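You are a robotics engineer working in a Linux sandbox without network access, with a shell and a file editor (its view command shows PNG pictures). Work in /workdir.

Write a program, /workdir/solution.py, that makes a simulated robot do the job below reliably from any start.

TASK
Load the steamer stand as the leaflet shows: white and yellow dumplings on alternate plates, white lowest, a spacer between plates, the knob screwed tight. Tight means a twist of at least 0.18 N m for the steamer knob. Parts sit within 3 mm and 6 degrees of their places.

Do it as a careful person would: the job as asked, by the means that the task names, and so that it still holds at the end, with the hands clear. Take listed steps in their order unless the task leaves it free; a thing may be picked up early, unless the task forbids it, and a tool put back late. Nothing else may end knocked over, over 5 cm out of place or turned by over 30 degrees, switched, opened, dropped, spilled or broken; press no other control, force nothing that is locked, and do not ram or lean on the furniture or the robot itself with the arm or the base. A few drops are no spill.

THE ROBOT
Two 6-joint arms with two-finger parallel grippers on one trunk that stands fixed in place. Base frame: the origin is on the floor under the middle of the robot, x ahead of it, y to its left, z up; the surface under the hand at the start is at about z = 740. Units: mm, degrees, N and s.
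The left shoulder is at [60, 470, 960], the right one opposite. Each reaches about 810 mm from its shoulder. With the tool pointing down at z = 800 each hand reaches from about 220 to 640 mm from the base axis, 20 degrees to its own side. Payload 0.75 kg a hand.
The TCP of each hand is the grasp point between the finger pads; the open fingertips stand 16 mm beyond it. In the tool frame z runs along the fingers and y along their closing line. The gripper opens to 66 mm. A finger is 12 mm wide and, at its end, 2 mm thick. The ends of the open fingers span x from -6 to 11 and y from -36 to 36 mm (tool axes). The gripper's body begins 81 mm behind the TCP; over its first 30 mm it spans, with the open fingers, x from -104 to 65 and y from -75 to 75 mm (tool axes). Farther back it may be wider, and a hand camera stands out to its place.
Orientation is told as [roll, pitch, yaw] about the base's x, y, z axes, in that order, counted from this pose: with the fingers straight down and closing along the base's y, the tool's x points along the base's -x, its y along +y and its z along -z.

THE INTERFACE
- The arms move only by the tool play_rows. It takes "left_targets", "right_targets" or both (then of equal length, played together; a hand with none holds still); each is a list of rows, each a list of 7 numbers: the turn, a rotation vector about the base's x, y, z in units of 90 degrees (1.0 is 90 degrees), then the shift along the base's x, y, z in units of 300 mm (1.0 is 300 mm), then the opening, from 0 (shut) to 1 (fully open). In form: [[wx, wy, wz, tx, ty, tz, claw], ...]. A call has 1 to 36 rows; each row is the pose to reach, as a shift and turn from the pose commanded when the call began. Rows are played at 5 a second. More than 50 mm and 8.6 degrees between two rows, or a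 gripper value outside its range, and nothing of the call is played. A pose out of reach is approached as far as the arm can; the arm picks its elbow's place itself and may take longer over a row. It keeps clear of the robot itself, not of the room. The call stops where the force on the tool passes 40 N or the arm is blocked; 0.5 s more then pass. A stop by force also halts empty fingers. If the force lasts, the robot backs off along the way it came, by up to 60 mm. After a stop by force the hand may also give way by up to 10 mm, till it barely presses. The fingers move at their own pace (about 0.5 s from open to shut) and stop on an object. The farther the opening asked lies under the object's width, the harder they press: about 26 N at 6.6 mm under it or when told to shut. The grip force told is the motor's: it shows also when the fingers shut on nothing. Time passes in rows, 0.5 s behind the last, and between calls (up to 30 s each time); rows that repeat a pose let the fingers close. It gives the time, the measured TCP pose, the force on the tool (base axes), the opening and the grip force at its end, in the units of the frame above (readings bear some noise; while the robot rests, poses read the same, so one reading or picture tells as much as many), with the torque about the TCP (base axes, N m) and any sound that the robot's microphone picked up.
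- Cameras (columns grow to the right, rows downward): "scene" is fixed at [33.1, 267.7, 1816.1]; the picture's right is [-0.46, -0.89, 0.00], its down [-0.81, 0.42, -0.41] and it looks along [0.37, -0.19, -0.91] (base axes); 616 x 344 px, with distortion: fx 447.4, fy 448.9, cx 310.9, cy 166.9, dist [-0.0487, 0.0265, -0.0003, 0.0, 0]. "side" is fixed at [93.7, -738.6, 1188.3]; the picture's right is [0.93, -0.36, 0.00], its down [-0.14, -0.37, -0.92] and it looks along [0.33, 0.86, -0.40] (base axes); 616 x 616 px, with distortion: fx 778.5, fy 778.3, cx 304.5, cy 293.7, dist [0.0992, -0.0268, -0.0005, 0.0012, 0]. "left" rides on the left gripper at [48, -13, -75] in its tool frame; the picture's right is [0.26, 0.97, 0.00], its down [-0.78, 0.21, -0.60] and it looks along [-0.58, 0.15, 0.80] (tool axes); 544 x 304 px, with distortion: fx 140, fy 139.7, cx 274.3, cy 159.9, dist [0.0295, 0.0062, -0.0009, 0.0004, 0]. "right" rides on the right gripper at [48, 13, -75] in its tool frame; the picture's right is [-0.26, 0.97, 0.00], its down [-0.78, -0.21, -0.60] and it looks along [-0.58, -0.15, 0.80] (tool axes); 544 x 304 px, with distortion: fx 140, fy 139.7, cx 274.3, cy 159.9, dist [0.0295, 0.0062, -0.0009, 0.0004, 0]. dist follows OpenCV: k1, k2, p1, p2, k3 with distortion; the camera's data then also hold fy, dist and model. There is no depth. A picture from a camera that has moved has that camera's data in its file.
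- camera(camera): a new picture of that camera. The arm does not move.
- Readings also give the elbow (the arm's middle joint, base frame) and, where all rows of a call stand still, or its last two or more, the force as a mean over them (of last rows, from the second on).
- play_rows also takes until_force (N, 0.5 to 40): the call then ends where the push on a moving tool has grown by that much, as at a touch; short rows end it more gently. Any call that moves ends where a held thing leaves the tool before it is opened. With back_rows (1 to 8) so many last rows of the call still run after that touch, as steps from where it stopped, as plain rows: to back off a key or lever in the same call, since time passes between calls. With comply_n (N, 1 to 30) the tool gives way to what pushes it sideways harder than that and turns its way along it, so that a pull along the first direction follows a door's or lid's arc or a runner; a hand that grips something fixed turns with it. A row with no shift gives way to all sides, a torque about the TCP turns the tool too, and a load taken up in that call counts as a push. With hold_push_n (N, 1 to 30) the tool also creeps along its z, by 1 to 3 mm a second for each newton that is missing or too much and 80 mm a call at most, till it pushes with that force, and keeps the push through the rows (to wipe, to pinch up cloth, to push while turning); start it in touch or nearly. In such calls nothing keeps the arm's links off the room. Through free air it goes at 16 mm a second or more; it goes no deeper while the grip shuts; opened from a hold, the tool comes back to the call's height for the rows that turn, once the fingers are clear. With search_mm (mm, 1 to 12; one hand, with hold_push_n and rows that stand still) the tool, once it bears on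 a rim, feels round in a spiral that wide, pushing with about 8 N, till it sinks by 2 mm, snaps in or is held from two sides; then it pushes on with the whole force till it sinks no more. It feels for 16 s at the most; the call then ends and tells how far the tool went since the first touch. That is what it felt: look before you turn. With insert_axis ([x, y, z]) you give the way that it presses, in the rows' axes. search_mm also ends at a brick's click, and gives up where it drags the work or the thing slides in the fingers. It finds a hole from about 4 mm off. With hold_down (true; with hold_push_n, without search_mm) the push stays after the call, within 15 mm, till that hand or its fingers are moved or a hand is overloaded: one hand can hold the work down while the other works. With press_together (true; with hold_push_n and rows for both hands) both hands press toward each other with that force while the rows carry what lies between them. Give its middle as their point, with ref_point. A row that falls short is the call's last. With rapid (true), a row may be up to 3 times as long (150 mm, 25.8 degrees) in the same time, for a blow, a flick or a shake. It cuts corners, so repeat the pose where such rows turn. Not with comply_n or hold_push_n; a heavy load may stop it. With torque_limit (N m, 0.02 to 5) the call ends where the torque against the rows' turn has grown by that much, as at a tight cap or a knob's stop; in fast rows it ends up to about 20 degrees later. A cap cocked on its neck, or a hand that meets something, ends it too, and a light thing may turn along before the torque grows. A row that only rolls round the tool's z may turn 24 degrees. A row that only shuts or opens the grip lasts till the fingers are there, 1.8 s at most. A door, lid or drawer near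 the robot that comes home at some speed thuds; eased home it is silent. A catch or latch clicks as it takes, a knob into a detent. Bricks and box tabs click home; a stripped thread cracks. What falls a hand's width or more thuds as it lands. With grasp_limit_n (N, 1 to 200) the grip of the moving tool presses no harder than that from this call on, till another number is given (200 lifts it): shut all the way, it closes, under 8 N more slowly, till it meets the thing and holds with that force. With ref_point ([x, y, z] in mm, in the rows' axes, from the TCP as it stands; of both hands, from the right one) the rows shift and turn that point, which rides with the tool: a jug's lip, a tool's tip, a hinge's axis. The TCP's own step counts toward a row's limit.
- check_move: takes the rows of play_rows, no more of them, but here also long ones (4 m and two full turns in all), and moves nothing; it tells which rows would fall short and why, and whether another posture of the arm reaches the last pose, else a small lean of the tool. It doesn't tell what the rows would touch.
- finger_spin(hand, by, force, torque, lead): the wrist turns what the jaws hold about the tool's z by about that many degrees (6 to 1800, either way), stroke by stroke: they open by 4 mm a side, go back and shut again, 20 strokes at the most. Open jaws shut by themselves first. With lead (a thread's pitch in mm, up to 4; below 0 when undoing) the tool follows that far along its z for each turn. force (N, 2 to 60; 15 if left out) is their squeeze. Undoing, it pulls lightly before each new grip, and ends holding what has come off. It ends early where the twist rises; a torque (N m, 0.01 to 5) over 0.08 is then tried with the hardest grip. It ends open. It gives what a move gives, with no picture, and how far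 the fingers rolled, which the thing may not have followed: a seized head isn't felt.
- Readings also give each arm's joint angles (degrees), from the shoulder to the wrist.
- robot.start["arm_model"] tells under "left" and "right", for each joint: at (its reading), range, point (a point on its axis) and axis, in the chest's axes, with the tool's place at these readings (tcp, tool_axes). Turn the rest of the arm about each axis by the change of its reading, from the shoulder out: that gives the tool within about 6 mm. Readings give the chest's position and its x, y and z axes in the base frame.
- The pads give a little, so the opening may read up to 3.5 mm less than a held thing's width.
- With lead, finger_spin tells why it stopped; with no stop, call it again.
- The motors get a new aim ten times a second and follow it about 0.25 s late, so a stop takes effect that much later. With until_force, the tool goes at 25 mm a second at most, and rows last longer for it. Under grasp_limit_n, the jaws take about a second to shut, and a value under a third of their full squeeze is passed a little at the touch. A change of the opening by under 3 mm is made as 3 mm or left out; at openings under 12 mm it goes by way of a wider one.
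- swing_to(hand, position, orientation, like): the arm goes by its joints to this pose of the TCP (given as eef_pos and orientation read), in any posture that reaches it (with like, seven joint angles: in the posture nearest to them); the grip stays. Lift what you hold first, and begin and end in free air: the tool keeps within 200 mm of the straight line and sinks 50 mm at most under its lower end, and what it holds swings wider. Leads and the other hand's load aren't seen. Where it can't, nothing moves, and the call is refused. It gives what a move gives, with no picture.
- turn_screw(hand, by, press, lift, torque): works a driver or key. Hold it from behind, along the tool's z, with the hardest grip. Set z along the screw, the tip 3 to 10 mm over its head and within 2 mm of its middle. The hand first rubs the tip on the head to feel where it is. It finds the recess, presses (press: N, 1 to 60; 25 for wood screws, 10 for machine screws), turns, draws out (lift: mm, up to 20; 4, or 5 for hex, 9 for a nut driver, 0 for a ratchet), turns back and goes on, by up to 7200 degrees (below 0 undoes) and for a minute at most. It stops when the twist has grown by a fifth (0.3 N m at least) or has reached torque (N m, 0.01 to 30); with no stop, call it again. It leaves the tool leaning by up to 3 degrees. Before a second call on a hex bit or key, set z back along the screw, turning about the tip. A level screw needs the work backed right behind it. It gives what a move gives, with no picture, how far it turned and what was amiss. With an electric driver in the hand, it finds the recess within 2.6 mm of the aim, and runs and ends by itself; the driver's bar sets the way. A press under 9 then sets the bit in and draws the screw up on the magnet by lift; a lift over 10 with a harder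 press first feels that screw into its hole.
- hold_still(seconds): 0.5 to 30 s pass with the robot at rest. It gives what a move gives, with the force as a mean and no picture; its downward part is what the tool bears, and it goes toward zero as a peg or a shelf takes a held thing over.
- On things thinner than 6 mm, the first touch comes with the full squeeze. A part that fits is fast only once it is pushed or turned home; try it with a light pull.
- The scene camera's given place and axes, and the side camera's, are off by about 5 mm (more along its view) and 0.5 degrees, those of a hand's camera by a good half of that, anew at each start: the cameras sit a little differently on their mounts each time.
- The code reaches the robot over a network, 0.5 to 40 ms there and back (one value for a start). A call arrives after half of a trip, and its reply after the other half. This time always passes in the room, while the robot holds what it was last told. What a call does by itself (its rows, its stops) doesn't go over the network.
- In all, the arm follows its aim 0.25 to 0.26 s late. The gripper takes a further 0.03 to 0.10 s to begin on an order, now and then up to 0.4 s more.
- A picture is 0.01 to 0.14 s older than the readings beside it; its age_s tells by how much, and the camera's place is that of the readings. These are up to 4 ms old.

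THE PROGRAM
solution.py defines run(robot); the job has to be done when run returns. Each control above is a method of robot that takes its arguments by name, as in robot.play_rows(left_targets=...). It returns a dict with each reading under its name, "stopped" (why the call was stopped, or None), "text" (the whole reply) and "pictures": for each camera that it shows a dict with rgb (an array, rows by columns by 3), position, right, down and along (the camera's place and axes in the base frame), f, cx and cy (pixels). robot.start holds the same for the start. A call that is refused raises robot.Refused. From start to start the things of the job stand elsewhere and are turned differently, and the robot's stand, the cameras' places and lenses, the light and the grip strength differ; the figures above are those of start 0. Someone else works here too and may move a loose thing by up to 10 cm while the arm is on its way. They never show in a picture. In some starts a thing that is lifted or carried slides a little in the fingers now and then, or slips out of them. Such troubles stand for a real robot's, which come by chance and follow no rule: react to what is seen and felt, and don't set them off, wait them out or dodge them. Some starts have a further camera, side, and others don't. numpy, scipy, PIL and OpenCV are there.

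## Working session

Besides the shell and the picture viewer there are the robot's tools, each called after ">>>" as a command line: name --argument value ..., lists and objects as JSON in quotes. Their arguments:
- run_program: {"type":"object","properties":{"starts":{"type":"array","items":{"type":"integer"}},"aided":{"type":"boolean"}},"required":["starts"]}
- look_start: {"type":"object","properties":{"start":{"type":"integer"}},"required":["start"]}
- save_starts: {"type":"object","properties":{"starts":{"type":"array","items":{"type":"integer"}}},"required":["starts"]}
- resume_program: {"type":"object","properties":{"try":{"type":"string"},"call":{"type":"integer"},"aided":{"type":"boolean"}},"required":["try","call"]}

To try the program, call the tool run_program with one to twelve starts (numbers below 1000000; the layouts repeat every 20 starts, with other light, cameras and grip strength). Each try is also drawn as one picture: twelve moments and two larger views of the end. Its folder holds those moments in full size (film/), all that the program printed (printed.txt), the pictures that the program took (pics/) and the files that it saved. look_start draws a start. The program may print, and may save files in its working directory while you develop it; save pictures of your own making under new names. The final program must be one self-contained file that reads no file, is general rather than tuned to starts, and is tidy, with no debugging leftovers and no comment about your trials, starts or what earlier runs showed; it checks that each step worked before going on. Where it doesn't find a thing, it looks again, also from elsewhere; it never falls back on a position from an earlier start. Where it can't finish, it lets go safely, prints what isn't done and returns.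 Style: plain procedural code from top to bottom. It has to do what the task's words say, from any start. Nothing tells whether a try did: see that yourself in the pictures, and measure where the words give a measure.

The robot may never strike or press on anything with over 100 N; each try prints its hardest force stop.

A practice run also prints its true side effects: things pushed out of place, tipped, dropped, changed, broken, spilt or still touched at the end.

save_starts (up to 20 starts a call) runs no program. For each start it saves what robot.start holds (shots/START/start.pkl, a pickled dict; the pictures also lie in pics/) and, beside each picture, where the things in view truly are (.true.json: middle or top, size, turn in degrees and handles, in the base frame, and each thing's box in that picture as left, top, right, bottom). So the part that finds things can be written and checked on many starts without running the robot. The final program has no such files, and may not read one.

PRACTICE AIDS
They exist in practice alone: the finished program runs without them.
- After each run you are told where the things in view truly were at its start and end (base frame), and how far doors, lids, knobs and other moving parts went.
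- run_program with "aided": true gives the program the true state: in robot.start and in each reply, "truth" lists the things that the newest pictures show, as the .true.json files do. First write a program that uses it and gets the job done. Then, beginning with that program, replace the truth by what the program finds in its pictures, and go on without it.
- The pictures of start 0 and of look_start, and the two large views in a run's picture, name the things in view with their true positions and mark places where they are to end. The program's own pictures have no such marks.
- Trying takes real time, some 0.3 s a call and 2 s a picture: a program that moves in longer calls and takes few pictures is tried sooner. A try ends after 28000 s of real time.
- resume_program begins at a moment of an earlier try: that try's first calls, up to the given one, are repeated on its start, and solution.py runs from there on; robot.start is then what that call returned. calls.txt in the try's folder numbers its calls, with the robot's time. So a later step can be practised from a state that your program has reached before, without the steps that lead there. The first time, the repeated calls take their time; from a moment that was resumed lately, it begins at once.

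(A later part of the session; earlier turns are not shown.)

```bash
cd /workdir && cat src/p6*.py
```

```text
# -------------------------------------------------- calibration and survey

def sighting(view, part):
    """Where a view shows a part and how surely, both in the camera's own frame."""
    large = part["kind"] in FLAT
    found = fit([view], part["kind"], part["pose"], [8, 8, 12, 3 * large, 3 * large, 8 * (part["kind"] == "plate")])
    information = found["information"] * np.outer(*[[1, 1, 1, large, large, large]] * 2)
    noise = np.diag([0.3, 0.3, 0.5, 0.7, 0.7, 100]) ** 2
    sight = part["pose"][:3, 3] - view["pose"][:3, 3]
    noise[:3, :3] += np.outer(sight, sight) * (0.003 if large else 0.05) ** 2
    information = np.linalg.solve(np.eye(6) + information @ noise, information)
    axes = np.kron(np.eye(2), view["pose"][:3, :3])
    return np.linalg.inv(view["pose"]) @ found["pose"], axes.T @ information @ axes


def calibrate(views, marks):
    """Find the errors of both arms at which all sightings of each mark agree on one place."""
    values = np.concatenate([STATE[hand]["errors"] for hand in HANDS] + [mark["pose"][:2, 3] for mark in marks])
    prior = np.r_[np.tile(ERROR_SPREAD, 2) ** -2, np.zeros(2 * len(marks))]
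    for scale in (100, 30, 10, 5, 3, 3):
        normal, pull = np.diag(prior + 1e-4), prior * values
        for view in views:
            errors = values[18 * HANDS.index(view["hand"]):][:18]
            view["trials"] = np.linalg.inv([camera_pose(view, errors + 0.01 * e) for e in np.eye(19, 18)])
        for k, mark in enumerate(marks):
            place = np.r_[values[36 + 2 * k:][:2], mark["pose"][2, 3], 1]
            for view, seen, information in mark["sightings"]:
                misses = np.c_[view["trials"][:, :3] @ place - seen[:3, 3],
                               np.degrees(np.cross(seen[:3, 2], view["trials"][:, :3, 2]))]
                slopes = np.zeros((6, len(values)))
                slopes[:, 18 * HANDS.index(view["hand"]):][:, :18] = (misses[:18] - misses[18]).T / 0.01
                slopes[:3, 36 + 2 * k:][:, :2] = view["trials"][18, :3, :2]
                weighted = slopes.T @ information / (1 + misses[18] @ information @ misses[18] / scale ** 2)
                normal += weighted @ slopes
                pull += weighted @ misses[18]
        values = values - np.linalg.solve(normal, pull)
    for k, hand in enumerate(HANDS):
        STATE[hand]["errors"] = values[18 * k:][:18]
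    for k, mark in enumerate(marks):
        mark["pose"][:2, 3] = values[36 + 2 * k:][:2]
    for view in views:
        view["pose"] = camera_pose(view, STATE[view["hand"]]["errors"])


def landmarks(views, kinds, gate):
    """Parts of these kinds that several views show, each with its sightings."""
    marks = []
    for view in views:
        for kind in kinds:
            for part in detect(view, kind):
                if part["score"] < (0.6 if kind in GOLDEN else 0.4):
                    continue
                same = [mark for mark in marks if mark["kind"] == kind and apart(mark["pose"], part["pose"]) < gate]
                if not same:
                    marks.append(dict(part, sightings=[]))
                (same or marks)[-1]["sightings"].append((view, *sighting(view, part)))
    return [mark for mark in marks if len(mark["sightings"]) > 1]


def sweep(ahead=0):
    return [overlook(hand, (x + ahead, SIDE[hand] * y), turned, tilt)
            for hand in HANDS for x, y, turned, tilt in SWEEP]


def survey():
    """Calibrate both arms, first from high up and then close to the parts, and find every part."""
    STATE["parts"] = []
    views = sweep()
    calibrate(views, landmarks(views, FLAT, 60))
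    marks = landmarks(views, (*FLAT, "yellow"), 20)
    calibrate(views, marks)
    for kind in (*FLAT, "yellow"):
        find(views, kind)
        require(known(kind), f"no {NAME[kind]} is in sight")
    STATE["far"] = max(part["pose"][0, 3] for part in STATE["parts"]) + 60
    stand = middle(deck())
    close = []
    for kind in ("yellow", "plate"):
        centre = np.mean([middle(part) for part in known(kind)], axis=0)
        hand = nearer_hand(centre)
        close += [overlook(hand, stand, 340, 35, 215), overlook(hand, centre, 340, 30, 150),
                  overlook(hand, centre - [50, 0, 0], 180, 0, 130), overlook(hand, centre - [90, 0, 0], 40, 30, 120),
                  overlook(hand, stand - [150, 0, 0], 90, 10, 210)]
    views = close + views
    for part in STATE["parts"]:
        part["sightings"] = []
        for view in views:
            if shown(view, part) > 0.5:
                clear = uncovered(view, part)
                found = best_fit([clear], part["kind"], [part["pose"]], 3)
                if found["score"] > 0.45:
                    part["sightings"].append((view, *sighting(clear, found)))
    calibrate(views, STATE["parts"])
    print(*[STATE[h]["errors"].round(1) for h in HANDS], sep="\n")  # DEBUG
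    for kind in COUNT:
        for chosen in (close, views):
            if missing(kind):
                find(chosen, kind)
        require(not missing(kind), f"a {NAME[kind]} is not in sight")
    STATE["far"] = max(part["pose"][0, 3] for part in STATE["parts"]) + 60
    places = np.float32([middle(part)[:2] for part in known(*SOFT)])
    centre, size, angle = cv2.minAreaRect(places)
    STATE["tray"] = cv2.boxPoints((centre, np.add(size, 2 * TRAY_MARGIN), angle))
    rims = [ring(middle(part), RADIUS[part["kind"]], 16)[:, 0, :2] for part in STATE["parts"]]
    corners = np.vstack(rims + [STATE["tray"]])
    front = [(corners[:, 0].min(), y) for y in (-150, 150)]
    STATE["table"] = cv2.convexHull(np.float32(np.vstack([corners, front])))


def review(views, spot):
    """Bring what is known about the parts up to date with these views, above all round this spot."""
    for kind in filter(missing, ("plate", "spacer", "knob") * len(known("stand"))):
        seats = next_seat(kind, np.arange(0, 120, 5) if kind == "plate" else [0])
        chosen = best_views(views, {"kind": kind, "pose": seats[0]})
        found = chosen and best_fit(chosen, kind, seats, 3)
        print("  on the rod?", kind, found and found["score"])  # DEBUG
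        if not found:
            continue
        if all(brass_shows(view, seats[0]) for view in chosen) if kind == "spacer" else found["score"] > 0.45:
            pose = seats[0] if kind == "spacer" else found["pose"]
            STATE["parts"].append({"kind": kind, "pose": pose, "placed": True, "doubtful": False})
    if known("stand") and best_views(views, deck()) and not locate(deck(), best_views(views, deck())):
        follow_stand(views)
    filling = [part for part in lying_on(deck()) if part["kind"] in SOFT and part["placed"]]
    for part in loose("plate", *RESTING_LEANS) + filling:
        chosen = length(middle(part) - spot) < 150 and best_views(views, part)
        if chosen and len(chosen) > 1 and not locate(part, chosen):
            forget(part)
    for part in filling:
        part["placed"] = any(in_well(part, well, 2.0) for well in well_centres())
    for kind in filter(missing, FLAT):
        find(views, kind)
    for kind in filter(missing, COUNT if known("stand") else ()):
        find(views, kind, strayed=True)


def follow_stand(views):
    """Find the stand again after it has been shifted."""
    top = deck()
    found = [part for view in views for part in detect(view, top["kind"], top["pose"][2, 3])
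             if apart(part["pose"], top["pose"]) < 130]
    require(found, "the stand is not in sight")
    pose = max(found, key=lambda part: part["score"])["pose"]
    yaw = bearing(top["pose"][:3, 0])
    yaw += wrapped(bearing(pose[:3, 0]) - yaw, 2 * STAGGER)
    shift_stand(frame(pose[:3, 3], about(2, yaw)), placed(*COUNT) + lying_on(deck()))


def examine(part):
    """Look at a small part closely from all sides, to tell just where it rests and which way up."""
    kind, spot = part["kind"], middle(part)
    part["doubtful"] = True
    views = [overlook(nearer_hand(spot), spot, turned, tilt, spot[2] - TABLE + 55)
             for turned, tilt in ((90, -15), (180, -25), (270, -15), (335, 5))]
    views = best_views(views, part, 4)
    found = len(views) > 1 and best_fit(views, kind, [part["pose"]], 6, True)
    if found:
        spot = footing(found)
        askew = abs(spot[2] - floor_under(spot)) > 4
        poses = resting(kind, spot if askew else np.r_[spot[:2], floor_under(spot)], ways_to_rest(kind))
        scores = np.array([np.mean([likeness(view, kind, pose) for view in views]) for pose in poses])
        scores += [STABLE.get(round(lean(pose)), 0) for pose in poses]
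        found = best_fit(views, kind, [poses[scores.argmax()]], 4, askew)
        print("  examine", len(LOG) - 1, kind, len(views), spot, floor_under(spot), middle(found), "lean %.0f head %.0f best %.2f up %.2f score %.2f" % (lean(found["pose"]), bearing(found["pose"][:3, 2]), scores.max(), scores[0], found["score"]))  # DEBUG
        # From close by, the views may disagree by some pixels though each of them shows the part well.
        if found["score"] < 0.43 and (kind in SOFT or scores.max() < 0.52):
            forget(part)
            raise RuntimeError(f"the {NAME[kind]} is not where it seemed to be")
        part["pose"] = straightened(found)
    part["doubtful"] = False


def likeness(view, kind, pose):
    found = best_fit([view], kind, [pose], 4)
    return found["score"] + 0.3 * found["share"] + (shading(view, found["pose"]) if kind in SOFT else 0)


def search(spot):
    """Look round a spot from several sides, other ones each time, and all over if something stays missing."""
    hand = nearer_hand(spot)
    STATE["searches"] += 1
    centre = spot + 25 * toward(137.5 * STATE["searches"])
    views = [overlook(OTHER[hand], centre, 330, 30, 215)]
    for x, y, turned, tilt in ((-30, -70, 330, 30), (0, 70, 270, 25), (-60, 0, 180, 0)):
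        views.append(overlook(hand, centre + [x, SIDE[hand] * y, 0], turned, tilt, 150))
    review(views, spot)
    if any(map(missing, COUNT)):
        review(views + sweep(STATE["far"] - FIRST_REACH - 60), spot)
```

```bash
cd /workdir && cat src/p3*.py
```

```text
# ----------------------------------------------------------- finding parts

def middle(part):
    return apply(part["pose"], MIDDLE[part["kind"]] * UP)


def round_filter(image, step, inner, outer, turns=0):
    """The mean of a top view over a ring; with turns, weighted by the direction round it."""
    shifts = grid(outer + step, step)
    kernel = np.clip(np.minimum(length(shifts) - inner, outer - length(shifts)) / step + 0.5, 0, 1)
    kernel = kernel / kernel.sum() * np.exp(1j * turns * np.radians(bearing(shifts)))
    return sum(cv2.filter2D(half(image).astype(np.float32), -1, half(kernel).astype(np.float32))
               for half in ((np.real, np.imag) if turns else (np.real,)))


def likely_spots(view, kind, centre, reach, count):
    """The places round centre, at its height, that look most like this kind from above."""
    step = 2.0
    places = centre + grid(reach + RADIUS[kind] + 20, step)
    pixels = project(view, places)
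    free = sample(view["free"], pixels) * (unit(view["pose"][:3, 3] - places)[..., 2] > 0.5)
    top = sample(view["gold" if kind in GOLDEN else "grey"], pixels)
    score, yaws = np.zeros((2,) + top.shape)
    if kind in GOLDEN or kind == "knob":
        hue = -np.log(top + 10) / 2 if kind == "knob" else top / (sample(view["grey"], pixels) + 40)
        inner, outer = [round_filter(hue * free, step, *band) / (round_filter(free, step, *band) + 1e-3)
                        for band in ((-2, 0.85 * RADIUS[kind]), (RADIUS[kind] + 7, RADIUS[kind] + 15))]
        score += (inner - outer) * (round_filter(free, step, -2, RADIUS[kind] + 10) > 0.6)
    if kind not in GOLDEN:
        along_x, along_y = np.gradient(cv2.GaussianBlur(top, (0, 0), 0.6))
        slope = (along_x + 1j * along_y) * sample(view["gain"], pixels)
        edges = cv2.erode(free, np.ones((3, 3))) * slope ** 2 / (abs(slope) ** 2 + 2)
        score += round_filter(edges, step, RADIUS[kind] - 2, RADIUS[kind] + 3, 2)
    if kind == "plate":
        wells = round_filter(edges, step, WELL_RADIUS - 2, WELL_RADIUS + 2, 2)
        turned = [sum(np.roll(wells, tuple(-np.round(c[:2] / step).astype(int)), (0, 1))
                      for c in well_centres() @ about(2, yaw).T) for yaw in range(0, 120, 4)]
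        score, yaws = (score + np.max(turned, 0)) / 4, 4.0 * np.argmax(turned, 0)
    peaks = (score == maximum_filter(score, int(RADIUS[kind]) | 1)) & (score > 0.13)
    peaks &= abs(places - centre).max(-1) <= reach
    order = np.argsort(-score[peaks])[:count]
    return list(zip(places[peaks][order], yaws[peaks][order]))


def resting(kind, spot, axes):
    """The poses with these axes in which a part rests on a level spot."""
    radii, heights = np.transpose(PROFILE.get(kind, [(0, 0)]))
    axis = axes[..., 2]
    lowest = (heights * axis[..., 2:] - radii * length(axis[..., :2])[..., None]).min(-1, keepdims=True)
    return frame(spot - heights[-1] / 2 * axis * [1, 1, 0] - lowest * UP, axes)


def footing(part):
    """The spot on which a part rests."""
    return part["pose"][:3, 3] - resting(part["kind"], np.zeros(3), part["pose"][:3, :3])[:3, 3]


def ways_to_rest(kind, yaw=0.0):
    """The axes of a part that stands upright, and of one that has fallen over in any way."""
    headings = range(0, 180 if kind == "spacer" else 360, 30 if kind in SOFT else 20)
    fallen = [about(2, heading) @ about(1, angle) for angle in RESTING_LEANS.get(kind, ())
              for heading in ([0] if angle == 180 else headings)]
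    return np.array([about(2, yaw)] + fallen)


def right_colour(view, part):
    patch = project(view, middle(part) + grid(6, 3))
    grey = sample(view["grey"], patch).mean()
    golden = sample(view["gold"], patch).mean() > 0.17 * (grey + 40)
    dark = grey < 0.55 * np.median(view["grey"][::4, ::4][view["free"][::4, ::4] > 0])
    return golden == (part["kind"] in GOLDEN) and not (dark and part["kind"] == "white")


def brass_shows(view, pose):
    """Whether a spacer's place looks more golden than what lies round it."""
    centre = apply(pose, 14 * UP)
    inner, outer = [sample(view["gold"], project(view, points))
                    for points in (centre + grid(6, 2), ring(centre, 16, 24)[:, 0])]
    print("  brass %.0f" % (inner.mean() - np.median(outer)))  # DEBUG
    return inner.mean() > np.median(outer) + 5


def best_fit(views, kind, poses, reach, askew=False):
    """Search round each of these poses and fit the first and the best ones; gives a fit with its score.

    A part that lies askew on other things may be at any height and lean.
    """
    pixel = length(views[0]["pose"][:3, 3] - poses[0][:3, 3]) / views[0]["focal"][0]
    shifts = grid(reach, np.clip(pixel, 1.0, 1.5)).reshape(-1, 3)
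    scores = np.array([sum(match(view, kind, pose, shifts) for view in views) for pose in poses])
    fits = []
    for k in {0, *np.argsort(-scores.max(1))[:3]}:
        fallen = lean(poses[k]) > 20
        turns = [12 * askew, 12 * askew, 8 * (kind == "plate" or fallen)]
        found = fit(views, kind, shifted(poses[k], shifts[scores[k].argmax()]),
                    [4, 4, 4 if askew else 0.3, *turns], (2, 1.5, 1.5))
        found["score"] = np.mean([match(view, kind, found["pose"], np.zeros(3), 200) for view in views])
        fits.append((found["score"] + 0.3 * found["share"] - 0.08 * fallen, k, found))
    return max(fits)[2]


def detect(view, kind, floor=TABLE):
    """Parts of one kind that rest at about this height below the camera."""
    floor = max(floor, TABLE + TRAY_FLOOR * (kind in SOFT))
    centre = np.r_[view["pose"][:2, 3], floor + MIDDLE[kind]]
    parts = []
    for place, yaw in likely_spots(view, kind, centre, 350, max(COUNT[kind] + 2, 5)):
        axes = ways_to_rest(kind, yaw)[:1 if kind in SOFT else None]
        found = best_fit([view], kind, resting(kind, place - MIDDLE[kind] * UP, axes), 8)
        if found["score"] > 0.35 and right_colour(view, found) and PLATFORM_EDGE < place[0]:
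            parts.append(dict(found, sight=middle(found) - view["pose"][:3, 3]))
    return parts


def masked(view, parts):
    view = dict(view, free=view["free"].copy())
    for part in parts:
        points = apply(part["pose"], part_points(part))
        if part["kind"] == "stand":
            hide(view, points[length(part_points(part)[:, :2]) < 6])
            points = points[part_points(part)[:, 2] < 16]
        hide(view, points)
    return view


def uncovered(view, part):
    """The view without what stands in front of this part."""
    eye, spot = view["pose"][:3, 3], middle(part)
    in_front = []
    for other in STATE["parts"]:
        if part["kind"] in FLAT:
            nearer = middle(other)[2] > spot[2] + 1
        elif other["kind"] in FLAT:
            nearer = other["pose"][2, 3] > spot[2] - 5
        else:
            nearer = length(middle(other) - eye) < length(spot - eye)
        if nearer and other is not part:
            in_front.append(other)
    return masked(view, in_front)


def shown(view, part):
    """The share of a part's outline that the view can show."""
    steep = unit(view["pose"][:3, 3] - middle(part))[2] > 0.4
    return steep * sample(view["free"], outline(part["kind"], part["pose"], view)[1]).mean()


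def best_views(views, part, most=3):
    """The nearest and steepest views that show a part."""
    sights = np.array([view["pose"][:3, 3] for view in views]) - middle(part)
    chosen = []
    for view in [views[k] for k in np.argsort(-unit(sights)[:, 2] ** 2 / length(sights))]:
        if len(chosen) < most and shown(view, part) > 0.6 and shown(uncovered(view, part), part) > 0.5:
            chosen.append(uncovered(view, part))
    return chosen


def known(*kinds):
    return [part for part in STATE["parts"] if part["kind"] in kinds]


def loose(*kinds):
    return [part for part in known(*kinds) if not part["placed"]]


def forget(part):
    STATE["parts"] = [other for other in STATE["parts"] if other is not part]


def placed(*kinds):
    return sorted((part for part in known(*kinds) if part["placed"]), key=lambda part: part["pose"][2, 3])


def deck():
    """The topmost plate on the stand, or the stand while it is bare."""
    return (known("stand") + placed("plate"))[-1]


def lying_on(flat):
    """The parts that rest on a plate or on the stand's foot."""
    return [part for part in STATE["parts"] if part is not flat and -3 < (middle(part) - middle(flat))[2] < 35
            and length((middle(part) - middle(flat))[:2]) < RADIUS[flat["kind"]]]


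def floor_under(spot):
    """The height of what lies under a spot: the table, the tray, the stand's foot, a plate or a well."""
    floors = [TABLE + TRAY_FLOOR * (inside(STATE["tray"], [spot])[0] > 8)]
    for flat in known(*FLAT):
        local = apply(np.linalg.inv(flat["pose"]), spot)
        if length(local[:2]) < RADIUS[flat["kind"]] and local[2] > -4:
            sunk = length((well_centres() - local)[:, :2]).min() < 10
            height = PROFILE["stand"][1][1] if flat["kind"] == "stand" else WELL_FLOOR if sunk else PLATE_FLAT
            floors.append(flat["pose"][2, 3] + height)
    return max(floors)


def shift_stand(pose, turning):
    """Take it that the stand's top now has this pose. All on the stand went along, and these parts turned too."""
    top = deck()
    before, after = [frame(p[:3, 3] * [1, 1, 0], about(2, bearing(p[:3, 0]))) for p in (top["pose"], pose)]
    for part in STATE["parts"]:
        if any(part is other for other in [top, *turning]):
            part["pose"] = after @ np.linalg.inv(before) @ part["pose"]
        elif part["placed"] or part["kind"] == "stand":
            part["pose"] = shifted(part["pose"], (after - before)[:3, 3])


def next_seat(kind, yaws):
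    """Where the next part of this kind comes to rest on the rod."""
    level = FIRST_SEAT + PITCH * len(placed(kind))
    height = {"plate": level, "spacer": level + PLATE_TOP, "knob": KNOB_SEAT}[kind]
    return frame(np.r_[deck()["pose"][:2, 3], TABLE + height], about(2, yaws))


def well_seats(well):
    return frame(apply(deck()["pose"], well + CREEP * unit(well) + WELL_FLOOR * UP), about(2, YAWS))


def in_well(part, well, tolerance):
    return length((part["pose"] - well_seats(well)[0])[:3, 3]) < tolerance and lean(part["pose"]) < 20


def overlap(part, other):
    """Whether two parts would take up the same room."""
    small, large = sorted((part, other), key=lambda one: RADIUS[one["kind"]])
    if large["kind"] in FLAT and small["kind"] not in FLAT:
        sunk = middle(small)[2] < middle(large)[2] - 2.5
        return length((middle(small) - middle(large))[:2]) < (RADIUS[large["kind"]] - 8 if sunk else 15)
    return length(middle(part) - middle(other)) < 0.65 * (RADIUS[part["kind"]] + RADIUS[other["kind"]])


def find(views, kind, strayed=False):
    """Add missing parts of this kind, as far as two or more views agree on them.

    A part that has strayed is also sought on top of the others.
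    """
    covers = [part for part in STATE["parts"] if not (strayed and part["kind"] in FLAT)]
    floors = [TABLE, TABLE + 14, deck()["pose"][2, 3] + 9] if strayed else [TABLE]
    candidates = [part for view in views for floor in floors for part in detect(masked(view, covers), kind, floor)]
    tried, fits = [], []
    for part in sorted(candidates, key=lambda part: -part["score"]):
        if any(length(middle(part) - middle(other)) < 5 for other in tried + fits):
            continue
        tried.append(part)
        chosen = best_views(views, part, 4)
        if len(chosen) > 1:
            axes = ways_to_rest(kind, bearing(part["pose"][:3, 0]))[:1 if kind in SOFT else None]
            spots = footing(part) + np.outer([0, -6, 6] if strayed else [0], part["sight"] / part["sight"][2])
            poses = [pose for spot in spots for pose in resting(kind, spot, axes)]
            fits.append(best_fit(chosen, kind, poses, 8, strayed))
            if strayed:
                fits[-1]["score"] += 0.002 * min(inside(STATE["table"], [middle(part)])[0], 0)
    fits.sort(key=lambda part: -part["score"])
    print("  find", kind, ' '.join('(%d,%d,%d)%.2f%s'%(*middle(p),p['score'],('L%d' % lean(p['pose']))*int(lean(p['pose'])>3)) for p in fits[:missing(kind)+2]))  # DEBUG
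    for part in fits:
        possible = footing(part)[2] > TABLE - 6 and not any(overlap(part, other) for other in STATE["parts"])
        if missing(kind) and part["score"] > 0.45 and possible:
            STATE["parts"].append({"kind": kind, "pose": straightened(part), "placed": False,
                                   "doubtful": "table" in STATE})


def straightened(part):
    """The pose of a part, made upright if it nearly is."""
    if lean(part["pose"]) > 20:
        return part["pose"]
    return frame(middle(part) - MIDDLE[part["kind"]] * UP, about(2, bearing(part["pose"][:3, 0])))


def missing(kind):
    return COUNT[kind] - len(known(kind))


def locate(part, views):
    """Measure a resting part anew; all that is on the stand moves with its top plate."""
    kind, before = part["kind"], part["pose"]
    yaws = [0, -5, 5, -10, 10, -15, 15, -20, 20] if kind == "plate" else [0]
    views = [uncovered(view, part) for view in views]
    found = best_fit(views, kind, before @ frame([0, 0, 0], about(2, yaws)), 8)
    if kind not in FLAT + SOFT and (lean(before) > 20 or found["score"] < 0.7):
        found = best_fit(views, kind, [before, *resting(kind, footing(part), ways_to_rest(kind))], 9)
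    print("  locate", len(LOG) - 1, views[0]["hand"], kind, found["pose"][:3, 3], (found["pose"] - before)[:2, 3], "yaw %.1f score %.2f share %.2f" % (bearing(found["pose"][:3, 0]), found["score"], found["share"]), ("lean %d" % lean(found["pose"])) * int(lean(found["pose"]) > 3))  # DEBUG
    faint = found["score"] + 0.3 * found["share"] < 0.53 or kind in FLAT and found["share"] < 0.45
    if faint or kind in SOFT and not right_colour(views[0], found):
        return False
    if kind == "spacer" and found["pose"][:3, 2] @ before[:3, 2] < -0.5:
        found["pose"] = found["pose"] @ frame(2 * MIDDLE[kind] * UP, about(0, 180))
    if kind != "plate":
        # A round part shows no turn about its own axis.
        found["pose"][:3, :3] = found["pose"][:3, :3] @ about(2, bearing(before[:3, 0] @ found["pose"][:3, :3]))
    if part is deck():
        shift_stand(found["pose"], lying_on(deck()))
    part["pose"] = shifted(found["pose"], (footing(part) - footing(found)) * UP)
    return True


def confirm(part, views):
    """Make sure that a part is where it should be; if not, it has to be sought."""
    if not locate(part, views):
        if part is not deck():
            forget(part)
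        raise RuntimeError(f"the {NAME[part['kind']]} is not where it should be")


def watch_stand(before):
    """Make sure that the resting hand still sees the stand where it did in this earlier view."""
    top = deck()
    rim = project(before, ring(middle(top), RADIUS[top["kind"]], 16)[:, 0])
    left, up, width, height = cv2.boundingRect(np.clip(rim, 0, None).astype(np.int32))
    then, now = [view["grey"] - cv2.GaussianBlur(view["grey"], (0, 0), 2.0)
                 for view in (before, look(before["hand"]))]
    near = np.pad(now, 12)[up:up + height + 24, left:left + width + 24]
    agreement = cv2.matchTemplate(near, then[up:up + height, left:left + width], cv2.TM_CCOEFF_NORMED)
    print("  watch %d %.2f %.2f" % (len(LOG) - 1, agreement[11:14, 11:14].max(), agreement.max()))  # DEBUG
    require(agreement[11:14, 11:14].max() >= max(agreement.max(), 0.25), "the stand has been moved")
```

```bash
cd /workdir && cat src/p7*.py
```

```text
# ---------------------------------------------------------- handling parts

def gauge(hand, view):
    """Measure how the held part sits in the fingers."""
    arm = STATE[hand]
    kind, grip = arm["holds"]["kind"], arm["grip"]
    local = dict(view, pose=np.linalg.inv(tool_pose(hand, view["joints"])) @ view["pose"])
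    shifts = grid(9, 1.5).reshape(-1, 3)[:, [0, 2, 1]]
    angles = (0, -5, 5, -10, 10) if kind == "plate" else (0,)
    poses = [frame([0, 0, 0], about(1, pitch)) @ grip @ frame([0, 0, 0], about(2, yaw))
             for pitch in angles for yaw in angles]
    scores = np.array([match(local, kind, pose, shifts) for pose in poses]) - 0.02 * length(shifts)
    i, j = np.unravel_index(scores.argmax(), scores.shape)
    spread = [3, 3, 3, 4, 4, 4] if kind == "plate" else [2, 1, 2, 0.5, 0.5 if kind in SOFT else 3, 0.5]
    fits = [fit([local], kind, guess, spread, (4, 3, 2, 1.5)) for guess in (grip, shifted(poses[i], shifts[j]))]
    found = fits[int(fits[1]["share"] > fits[0]["share"] + 0.1)]
    print("  gauge", len(LOG) - 1, found["pose"][:3, 3] - grip[:3, 3], turn_vector(found["pose"][:3, :3] @ grip[:3, :3].T), "share %.2f %.2f" % (fits[0]["share"], fits[1]["share"]), "width", arm["width"])  # DEBUG
    if found["share"] > 0.4:
        arm["grip"] = found["pose"]
    arm["holds"]["pose"] = tool_pose(hand) @ arm["grip"]


def seize(part, goals, rise, tilts=TILTS, hands=HANDS):
    """Shut a hand on a part so that it can be brought to one of these goals. Gives that hand."""
    kind = part["kind"]
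    STATE["busy"] = part
    for _ in range(4):
        hand, grasp = plan(part, grasps(part, tilts), goals, rise, hands)[:2]
        require(hand, f"no hand gets at the {NAME[kind]}")
        print("== take", kind, len(LOG), hand, "head %.0f tilt %.0f" % (bearing(np.cross(UP, grasp[:3, 1])), np.degrees(np.arcsin(grasp[2, 0]))))  # DEBUG
        arm, before = STATE[hand], part["pose"]
        park(OTHER[hand])
        above, opening = shifted(grasp, headroom(part) * UP), room_at(hand, kind, grasp, obstacles(part))[0]
        travel(hand, above, opening)
        view = look(hand)
        if kind == "white" and washed_out(view, part):
            view = overlook(hand, middle(part) + 110 * toward(bearing(shoulder(hand) - middle(part))), height=90)
            travel(hand, above, opening)
        confirm(part, [view])
        grasp = part["pose"] @ np.linalg.inv(before) @ grasp
        if apart(before, part["pose"]) < 5 and length(turn_vector(part["pose"][:3, :3] @ before[:3, :3].T)) < 10:
            break
    else:
        raise RuntimeError(f"the {NAME[kind]} cannot be made out")
    descend(hand, grasp, (22, 8, 0), leeway=10 * (kind == "stand"))
    set_opening(hand, 0, 3, grasp_limit_n=SQUEEZE.get(kind, 200))
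    print("  width", arm["width"])  # DEBUG
    gripped = 0.72 < arm["width"] / GRIP_WIDTH[kind] < 1.15 + 0.1 * skew(part, grasp)
    require(gripped, f"the fingers missed the {NAME[kind]}")
    grip = np.linalg.inv(tool_pose(hand)) @ part["pose"]
    grip[1, 3] -= apply(grip, MIDDLE[kind] * UP)[1]
    arm.update(holds=part, grip=grip, source=(tool_pose(hand), part["pose"]))
    return hand


def take(part, goals, rise, tilts=TILTS, hands=HANDS):
    hand = seize(part, goals, rise, tilts, hands)
    part["placed"] = False
    STATE[hand]["load"] = WEIGHT.get(part["kind"], 0.0)
    glide(hand, shifted(tool_pose(hand), HOVER * UP))
    gauge(hand, look(hand))
    return hand


def holding_at(hand, goal):
    """The tool pose at which the held part has this pose."""
    return goal @ np.linalg.inv(STATE[hand]["grip"])


def carry(hand, goals, rise):
    """Bring the held part over the best of its goals. Gives that goal and the view from there."""
    part = STATE[hand]["holds"]
    goal = plan(part, tool_pose(hand)[None], goals, rise, [hand])[2]
    require(goal is not None, f"the {NAME[part['kind']]} sits too badly in the fingers")
    travel(hand, shifted(holding_at(hand, goal), rise * UP))
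    view = look(hand)
    gauge(hand, view)
    return goal, view


def let_go(hand, goal):
    arm, pose = STATE[hand], tool_pose(hand)
    part = arm["holds"]
    part["pose"] = goal
    arm.update(holds=None, load=0.0)
    if part["kind"] in SOFT:
        # A plate turns at the least touch, so the fingers open wide only above the wall of its well.
        set_opening(hand, GRIP_WIDTH[part["kind"]] + 4, 3)
        glide(hand, shifted(pose, 6 * UP), 3)
    set_opening(hand, room_at(hand, part["kind"], pose, obstacles(part))[0], 3)
    glide(hand, shifted(pose, max(headroom(part), HOVER) * UP), 25)


def set_down(hand, goals):
    """Bring the held part onto the best of its goals, let it go and see where it has come to rest."""
    arm, before = STATE[hand], deck()["pose"]
    part = arm["holds"]
    goal, view = carry(hand, goals, HOVER)
    on_stand = apart(goal, before) < PLATE_RADIUS
    if on_stand:
        confirm(deck(), [view])
        goal = deck()["pose"] @ np.linalg.inv(before) @ goal
    place = holding_at(hand, goal)
    descend(hand, place, (20, 6), 0.9)
    arm["load"] = 0.0
    if on_stand:
        descend(hand, place, (1,), 0.6, 0.7)
    else:
        glide(hand, place, 4, free=False)
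    print("  set down", (tool_pose(hand) - place)[:3, 3])  # DEBUG
    let_go(hand, goal)
    view = look(hand)
    if on_stand:
        confirm(deck(), [view])
    confirm(part, [view])


def free_spots(part, keep_clear=(), hands=HANDS):
    """Some places on the bare table with room round this part, the nearest and handiest first."""
    spots = (np.r_[STATE["table"].mean((0, 1)), TABLE] + grid(750, 10)).reshape(-1, 3)
    spots = spots[inside(STATE["table"], spots) > 0]
    radius = RADIUS[part["kind"]]
    room = np.minimum(-inside(STATE["tray"], spots), inside(STATE["table"], spots) + 15) - radius
    for other in [*STATE["parts"], *keep_clear]:
        if other is not part:
            extent = PLATE_RADIUS + 25 if other["kind"] == "stand" else RADIUS[other["kind"]]
            room = np.minimum(room, length((spots - middle(other))[:, :2]) - radius - extent)
    reaches = [from_shoulder(hand, spots) for hand in hands]
    if len(hands) == 1 or lean(part["pose"]) > 20:
        too_far = np.min(reaches, axis=0) - UPRIGHT_REACH + 20
    else:
        too_far = np.max(reaches, axis=0) - LEANING_REACH + 50
    costs = length(spots - middle(part)) + 12 * np.maximum(35 - room, 0) + 2 * np.maximum(too_far, 0)
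    for pose in STATE["failed"]:
        costs += 100 * (apart(frame(spots), pose) < 40)
    roomy = room > np.clip(room.max() - 5, 0, 12)
    spots, chosen = spots[roomy][np.argsort(costs[roomy])], []
    while len(spots) and len(chosen) < 8:
        chosen.append(spots[0])
        spots = spots[length(spots - spots[0]) > 20 + 8 * len(chosen)]
    return chosen


def inside(polygon, spots):
    return np.array([cv2.pointPolygonTest(polygon, (float(x), float(y)), True) for x, y, _ in spots])


def put_aside(hand):
    """Set the held part on a free spot or, failing that, back where it was taken from."""
    part = STATE[hand]["holds"]
    axes = part["pose"][:3, :3] if lean(part["pose"]) > 20 else np.eye(3)
    for spot in free_spots(part) + free_spots(part, hands=[hand]):
        goals = resting(part["kind"], spot, about(2, YAWS) @ axes)
        if plan(part, tool_pose(hand)[None], goals, HOVER, [hand])[0]:
            set_down(hand, goals)
            return
    grasp, pose = STATE[hand]["source"]
    droop = pose[2, 3] - apply(grasp @ STATE[hand]["grip"], part_points(part))[:, 2].min()
    travel(hand, shifted(grasp, HOVER * UP))
    glide(hand, shifted(grasp, max(droop * (lean(pose) < 20), 2) * UP), 6, free=False)
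    let_go(hand, pose)


def move(part, spots, axes):
    """Put a part down, with one of these sets of axes, at the first spot to which a hand brings it with ease."""
    require(spots, "the table has no free spot")
    ways = []
    for spot in spots:
        goals = resting(part["kind"], spot, axes)
        ways.append((plan(part, grasps(part, ANY_TILTS), goals, HOVER)[3] + 0.2 * len(ways), len(ways), goals))
        if ways[-1][0] < 4:
            break
    cost, _, goals = min(ways)
    if cost < np.inf:
        set_down(take(part, goals, HOVER, ANY_TILTS), goals)
    return cost < np.inf


def rightings(part):
    """Sets of axes toward upright to which one grip may turn a part, the widest turn first."""
    axes = part["pose"][:3, :3]
    angles = {min(lean(axes), most) for most in (92, 105 if part["kind"] in SOFT else 92)}
    return [about(2, YAWS) @ turn(angle * toward(bearing(axes[:, 2]) - 90)) @ axes for angle in sorted(angles)[::-1]]


def lay_handy(part, keep_clear):
    """Lay a fallen part down elsewhere, turned so that it can be righted from there."""
    for hand in sorted(HANDS, key=lambda hand: from_shoulder(hand, middle(part))):
        for spot in free_spots(part, keep_clear, [hand])[:5]:
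            poses = resting(part["kind"], spot, about(2, YAWS[::2]) @ part["pose"][:3, :3])
            if plan(part, grasps(part, ANY_TILTS), poses, HOVER)[0]:
                goals = resting(part["kind"], spot, rightings(part)[-1])
                costs = np.array([plan(there, grasps(there, ANY_TILTS), goals, HOVER, [hand])[3]
                                  for there in (supposed(part, pose) for pose in poses)])
                if costs.min() < 7 and move(part, [spot], poses[costs < costs.min() + 0.7, :3, :3]):
                    return True
    return False


def stand_up(part, keep_clear=()):
    """Set a small part upright on a free spot, laying it down in between where one grip won't do."""
    for _ in range(6):
        STATE["busy"] = part
        spots, axes = free_spots(part, keep_clear), part["pose"][:3, :3]
        if (any(move(part, spots, goal) for goal in rightings(part))
                or lean(axes) > 20 and (lay_handy(part, keep_clear) or move(part, spots, about(2, YAWS) @ axes))):
            if part["kind"] in SOFT and lean(axes) > 20:
                examine(part)
            if lean(part["pose"]) < 20:
                return
        else:
            make_room(part)
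    raise RuntimeError(f"the {NAME[part['kind']]} could not be set upright")


def hand_over(part, goals, rise, tilts, hands):
    """Bring a part to where a hand that gets at its goals can take it: into an empty well or onto the table.

    If no hand gets it there in one go, it changes hands on the way.
    """
    there, axes, handy = supposed(part, goals[0]), about(2, YAWS), []
    hand = plan(there, grasps(there, tilts), goals[:1], rise, hands)[0]
    require(hand, f"no hand gets at the place for the {NAME[part['kind']]}")
    wells = [well_seats(well)[0, :3, 3] for well in well_centres()
             if part["kind"] in SOFT and not any(in_well(other, well, 30) for other in lying_on(deck()))]
    spots = free_spots(part, hands=[hand])
    for spot in sorted(wells, key=lambda spot: length(spot - middle(part))) + spots:
        there = supposed(part, frame(spot))
        if plan(there, grasps(there, tilts), goals, rise, hands)[0]:
            handy.append(spot)
            if move(part, [spot], axes):
                return
    for spot in spots + free_spots(part) if handy else ():
        there = supposed(part, frame(spot))
        if plan(there, grasps(there, ANY_TILTS), frame(handy[0], axes), HOVER)[0] and move(part, [spot], axes):
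            move(part, handy, axes)
            return


def ready(kind, goals, rise, tilts=TILTS, hands=HANDS):
    """A loose part of this kind near the goals, upright and where it can be taken."""
    parts = sorted(loose(kind), key=lambda part: apart(part["pose"], goals[0]))
    require(parts, f"no {NAME[kind]} is in sight")
    costs = []
    for part in parts[:3]:
        if lean(part["pose"]) > 20:
            stand_up(part)
        costs.append(plan(part, grasps(part, tilts), goals, rise, hands)[3])
        if costs[-1] < 1.5 or apart(part["pose"], deck()["pose"]) < PLATE_RADIUS:
            break
    if min(costs) == np.inf:
        hand_over(parts[0], goals, rise, tilts, hands)
    return parts[np.argmin(costs)]


def feel_round(radius, count):
    """Level offsets to try one after the other: none at first, then ever wider ones."""
    return radius * np.linspace(0, 1, count)[:, None] ** 0.5 * toward(137.5 * np.arange(count))


def sinks(hand, pose):
    """Lower the tool gently to this pose. Tells whether it got there."""
    miss = glide(hand, pose, 4, free=False)
    print("  in", len(LOG) - 1, miss)  # DEBUG
    return miss[2] < 4


def enter(hand, mouth):
    """Ease the held part over the rod's thin end and then over the shoulder below that."""
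    if not sinks(hand, shifted(mouth, -7 * UP)):
        return False
    for aside in feel_round(1.5, 5):
        if aside.any():
            glide(hand, shifted(mouth, aside - 4 * UP), 4, free=False)
        if sinks(hand, shifted(mouth, aside - 16 * UP)):
            return True
    return False


def thread(hand, goal, watch):
    """Lower the held part over the rod to its seat, feeling round for the rod if need be."""
    part = STATE[hand]["holds"]
    entry = TABLE + ROD_TOP - goal[2, 3]
    for aside in feel_round(3.5, 12):
        mouth = holding_at(hand, shifted(goal, aside + entry * UP))
        descend(hand, mouth, (12, 5), 0.8)
        watch_stand(watch)
        if enter(hand, mouth):
            break
        glide(hand, shifted(mouth, 16 * UP))
        gauge(hand, look(hand))
    else:
        raise RuntimeError(f"the {part['kind']} does not go onto the rod")
    watch_stand(watch)
    place = holding_at(hand, goal)
    for height in np.linspace(entry - 16, 5, int(entry / 50) + 2)[1:] if entry > 25 else ():
        require(glide(hand, shifted(place, height * UP), 10)[2] < 6, f"the {part['kind']} jams on the rod")
    if not sinks(hand, place):
        # From a little above its seat a part slides home by itself.
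        above = glide(hand, shifted(place, -2 * UP), 4, free=False)[2]
        require(above < 11, f"the {part['kind']} does not reach its seat")
    part["placed"] = True
    let_go(hand, goal)


def inspect(hand):
    """A picture with the fingers out of the way, in which the stand is measured."""
    if STATE[hand]["width"] < FULL_OPENING - 3:
        set_opening(hand, FULL_OPENING)
    view = look(hand)
    confirm(deck(), [view])
    return view
```

```bash
cd /workdir && ls runs | tail -12; cat dev/pv.py; cat dev/off.py; grep -n "recheck\|Mishap" runs/043_start119/printed.txt | head -40
```

```text
042_start90
042_start92
042_start96
042_start99
043_start101
043_start102
043_start104
043_start105
043_start107
043_start115
043_start119
043_start83
"""show logged pictures with known parts: run:call[:half] ..."""
import sys; sys.path.insert(0,'dev')
exec(open('dev/off.py').read())
ims=[]; cache={}
for a in sys.argv[1:]:
    run,c,*rest=a.split(':')
    if run not in cache: cache[run]=pickle.load(open(f'runs/{run}/log.pkl','rb'))
    L=cache[run]
    for c in map(int,c.split(',')):
        n,kw,r,st=L[c]; last=next(l[2] for l in L[c::-1] if 'left_eef_pos' in l[2])
        fake_init(); [STATE[h].update(errors=st[h]['errors']) for h in HANDS]
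        v=fake_look({**last,**r},kw['camera'])
        im=(255*(v['raw']/255.)**.75).astype(np.uint8)
        ims.append(label(im,f'{run} {c} {kw["camera"]}'))
sheet(ims,2)
"""offline helpers: load the sources, replay recorded pictures"""
import pickle, glob, numpy as np, cv2, types, json
np.set_printoptions(suppress=True,precision=2,linewidth=200)
for f in sorted(glob.glob('/workdir/src/p*.py')): exec(compile(open(f).read(),f,'exec'))
LOG=[]
def fake_init():
    STATE.clear()
    for h in HANDS: STATE[h]={'mounts':[],'holds':None,'errors':np.zeros(18)}
    STATE['parts']=[]; STATE['sightings']=[]; STATE['marks']=[]
def fake_look(r,cam):
    for h in HANDS:
        STATE[h]['joints']=inverse(h,frame(r[h+'_eef_pos'],Rotation.from_euler('xyz',r[h+'_orientation'],degrees=True).as_matrix()@about(1,180)))
        STATE[h]['width']=r[h+'_grip_width']
    STATE["robot"]=types.SimpleNamespace(camera=lambda camera:r,Refused=KeyError)
    v=look(cam); v['raw']=r['pictures'][cam]['rgb']; return v
def overlay(v,items,centre=None,half=40,size=400,gamma=.8):
    if centre is None: centre=outline(*items[0],v)[1].mean(0)
    Z=size/2/half; M=np.array([[1/Z,0,centre[0]-half],[0,1/Z,centre[1]-half]])
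    im=cv2.warpAffine(v['raw'],M,(size,size),flags=cv2.INTER_CUBIC|cv2.WARP_INVERSE_MAP); im=(255*(im/255.)**gamma).astype(np.uint8)
    fr=cv2.warpAffine(v['free'],M,(size,size),flags=cv2.INTER_LINEAR|cv2.WARP_INVERSE_MAP)
    im[fr<.5,2]=np.minimum(im[fr<.5,2].astype(int)+45,255)
    for k,p in items:
        for u in (outline(k,p,v)[1]-centre+half)*Z:
            if abs(u).max()<5000: cv2.circle(im,(int(round(u[0])),int(round(u[1]))),1,(255,0,0),-1)
    return im
def sheet(ims,n,name='v/a.png'):
    ims=list(ims)
    while len(ims)%n: ims.append(ims[0]*0)
    cv2.imwrite('/workdir/'+name,np.vstack([np.hstack(ims[i:i+n]) for i in range(0,len(ims),n)])[...,::-1])
def logviews(run,cams=('left','right')):
    L=pickle.load(open(sorted(glob.glob(f'/workdir/runs/{run}*/log.pkl'),key=len)[0],'rb')); fake_init(); last=L[0][2]; out=[]
    for i,(name,kw,r,st) in enumerate(L):
        if 'left_eef_pos' in r: last=r
        if name!='camera' or kw['camera'] not in cams: continue
        [STATE[h].update(errors=st[h]['errors']) for h in HANDS]; v=fake_look({**last,**r},kw['camera']); v['call']=i; v['st']=st; v['truth']=r.get('truth'); out.append(v)
    return L,out
def label(im,t):
    im=im.copy(); cv2.putText(im,str(t),(3,14),0,.45,(255,255,0),1); return im
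def surveyed(run):
    """views of a run's first survey, with the final calibration and state"""
    L,V=logviews(run); 
    k=next(i for i,v in enumerate(V) if i>=24); st=V[k]['st']
    if 'full' in st: STATE.update(st['full'])
    else: STATE['parts']=st['parts']; [STATE[h].update(errors=st[h]['errors']) for h in HANDS]
    for v in V[:24]: v['pose']=camera_pose(v,STATE[v['hand']]['errors'])
    return V[:24]
1:Mishap: the dumplings do not stay in the middle of their wells.
2:Mishap: the dumplings do not stay in the middle of their wells.
3:Mishap: the dumplings do not stay in the middle of their wells.
4:Mishap: the dumplings do not stay in the middle of their wells.
5:Mishap: the dumplings do not stay in the middle of their wells.
6:Mishap: the dumplings do not stay in the middle of their wells.
7:Mishap: the dumplings do not stay in the middle of their wells.
```

```bash
cd /workdir && grep -n "recheck" -B1 runs/043_start119/trace.txt | head -30; python dev/pv.py 043_start119:280; grep -n "def overlook" -A22 src/p5*.py src/p4*.py | cut -d- -f3- | head -40; grep -n "def washed_out" -A10 src/*.py
```

```text
98-  locate 280 left white [345.85 -29.58 752.7 ] [8.58 1.7 ] yaw -10.3 score 0.74 share 0.63 
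99:  recheck 9.0
100-  locate 280 left white [372.2   36.05 752.68] [ 0.45 -1.08] yaw -47.9 score 0.73 share 0.78 
101:  recheck 0.9
102-  locate 280 left white [305.89  32.22 752.68] [ 9.81 -0.2 ] yaw 22.0 score 0.56 share 0.78 
103:  recheck 9.8
--
129-  locate 329 left white [346.51 -33.33 752.72] [ 9.23 -2.3 ] yaw -9.9 score 0.52 share 0.54 
130:  recheck 10.3
131-  locate 329 left white [372.36  36.46 752.67] [0.49 0.84] yaw -47.9 score 0.73 share 0.78 
132:  recheck 1.4
133-  locate 329 left white [296.6   33.5  752.68] [1.15 1.21] yaw 20.0 score 0.53 share 0.74 
134:  recheck 1.3
--
197-  locate 473 left white [376.6   27.5  752.75] [ 0.05 -0.02] yaw -60.8 score 0.95 share 1.00 
198:  recheck 1.0
199-  locate 473 left white [299.2   36.27 752.72] [-0.65 -0.17] yaw 9.3 score 0.75 share 0.81 
200:  recheck 2.3
201-  locate 473 left white [329.88 -33.22 752.39] [-0.31 -0.04] yaw -0.1 score 0.82 share 0.86 
202:  recheck 1.2
--
224-  locate 522 left white [376.42  28.29 752.66] [ 0.83 -0.48] yaw -59.4 score 0.90 share 0.55 
225:  recheck 1.7
226-  locate 522 left white [299.85  37.97 752.74] [ 0.04 -0.02] yaw 11.4 score 0.94 share 1.00 
227:  recheck 0.9
228-  locate 522 left white [330.79 -34.17 752.26] [ 0.41 -1.08] yaw 1.3 score 0.87 share 0.65 
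229:  recheck 2.3
--
241-  locate 550 left white [376.3   29.2  752.68] [-0.02  0.17] yaw -60.9 score 0.70 share 0.79 
242:  recheck 1.7
src/p5_plan.py:110:def overlook(hand, spot, turned=0, tilt=30, height=230):
    """A picture from above a spot, or from as near to there as the hand gets."""
    park(OTHER[hand])
    shifts = grid(400, 20).reshape(-1, 3)
    places = np.r_[spot[:2], TABLE + height] + np.vstack([shifts + rise * UP for rise in (0, 40, 80)])
    places = places[np.argsort(length(places - np.r_[spot[:2], TABLE + height]))]
    poses = frame(places, attitude(bearing(places - shoulder(hand)) + SIDE[hand] * turned, tilt))
    points, solids = gripper_points(hand, FULL_OPENING), obstacles()
    for pose in poses[joint_margin(joints_for(hand, poses)) > 4]:
        if crowding([pose], points, solids, 15)[0] < 0.05:
            travel(hand, pose, FULL_OPENING)
            break
    return look(hand)


def tip_height(part):
    """How far above its foot the fingertips take a part. At arm's length they reach only high up on the rod."""
    higher = np.clip(1.5 * (arm_length(part) - LEANING_REACH - 30), 0, 50)
    return TIP_HEIGHT[part["kind"]] + higher * (part["kind"] == "stand")


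def grasps(part, tilts):
    """Tool poses for taking a part with the jaws closing level."""
src/p2_vision.py:129:def washed_out(view, part):
src/p2_vision.py-130-    """Whether glare has swallowed much of the part's outline."""
src/p2_vision.py-131-    return np.mean(sample(view["grey"], outline(part["kind"], part["pose"], view)[1]) > 245) > 0.4
src/p2_vision.py-132-
src/p2_vision.py-133-
src/p2_vision.py-134-def edge_strength(view, kind, pixels, normals):
src/p2_vision.py-135-    """How sharply the picture changes across these points, in the way that this kind would."""
src/p2_vision.py-136-    inner, outer = pixels - 0.7 * normals, pixels + 0.7 * normals
src/p2_vision.py-137-    grey, gold = [weight and weight * (sample(view[channel], inner) - sample(view[channel], outer))
src/p2_vision.py-138-                  for channel, weight in zip(("grey", "gold"), CONTRAST.get(kind, (1, 0)))]
src/p2_vision.py-139-    return -grey if kind == "knob" else gold if kind == "yellow" else np.hypot(grey, np.maximum(gold, 0))
```

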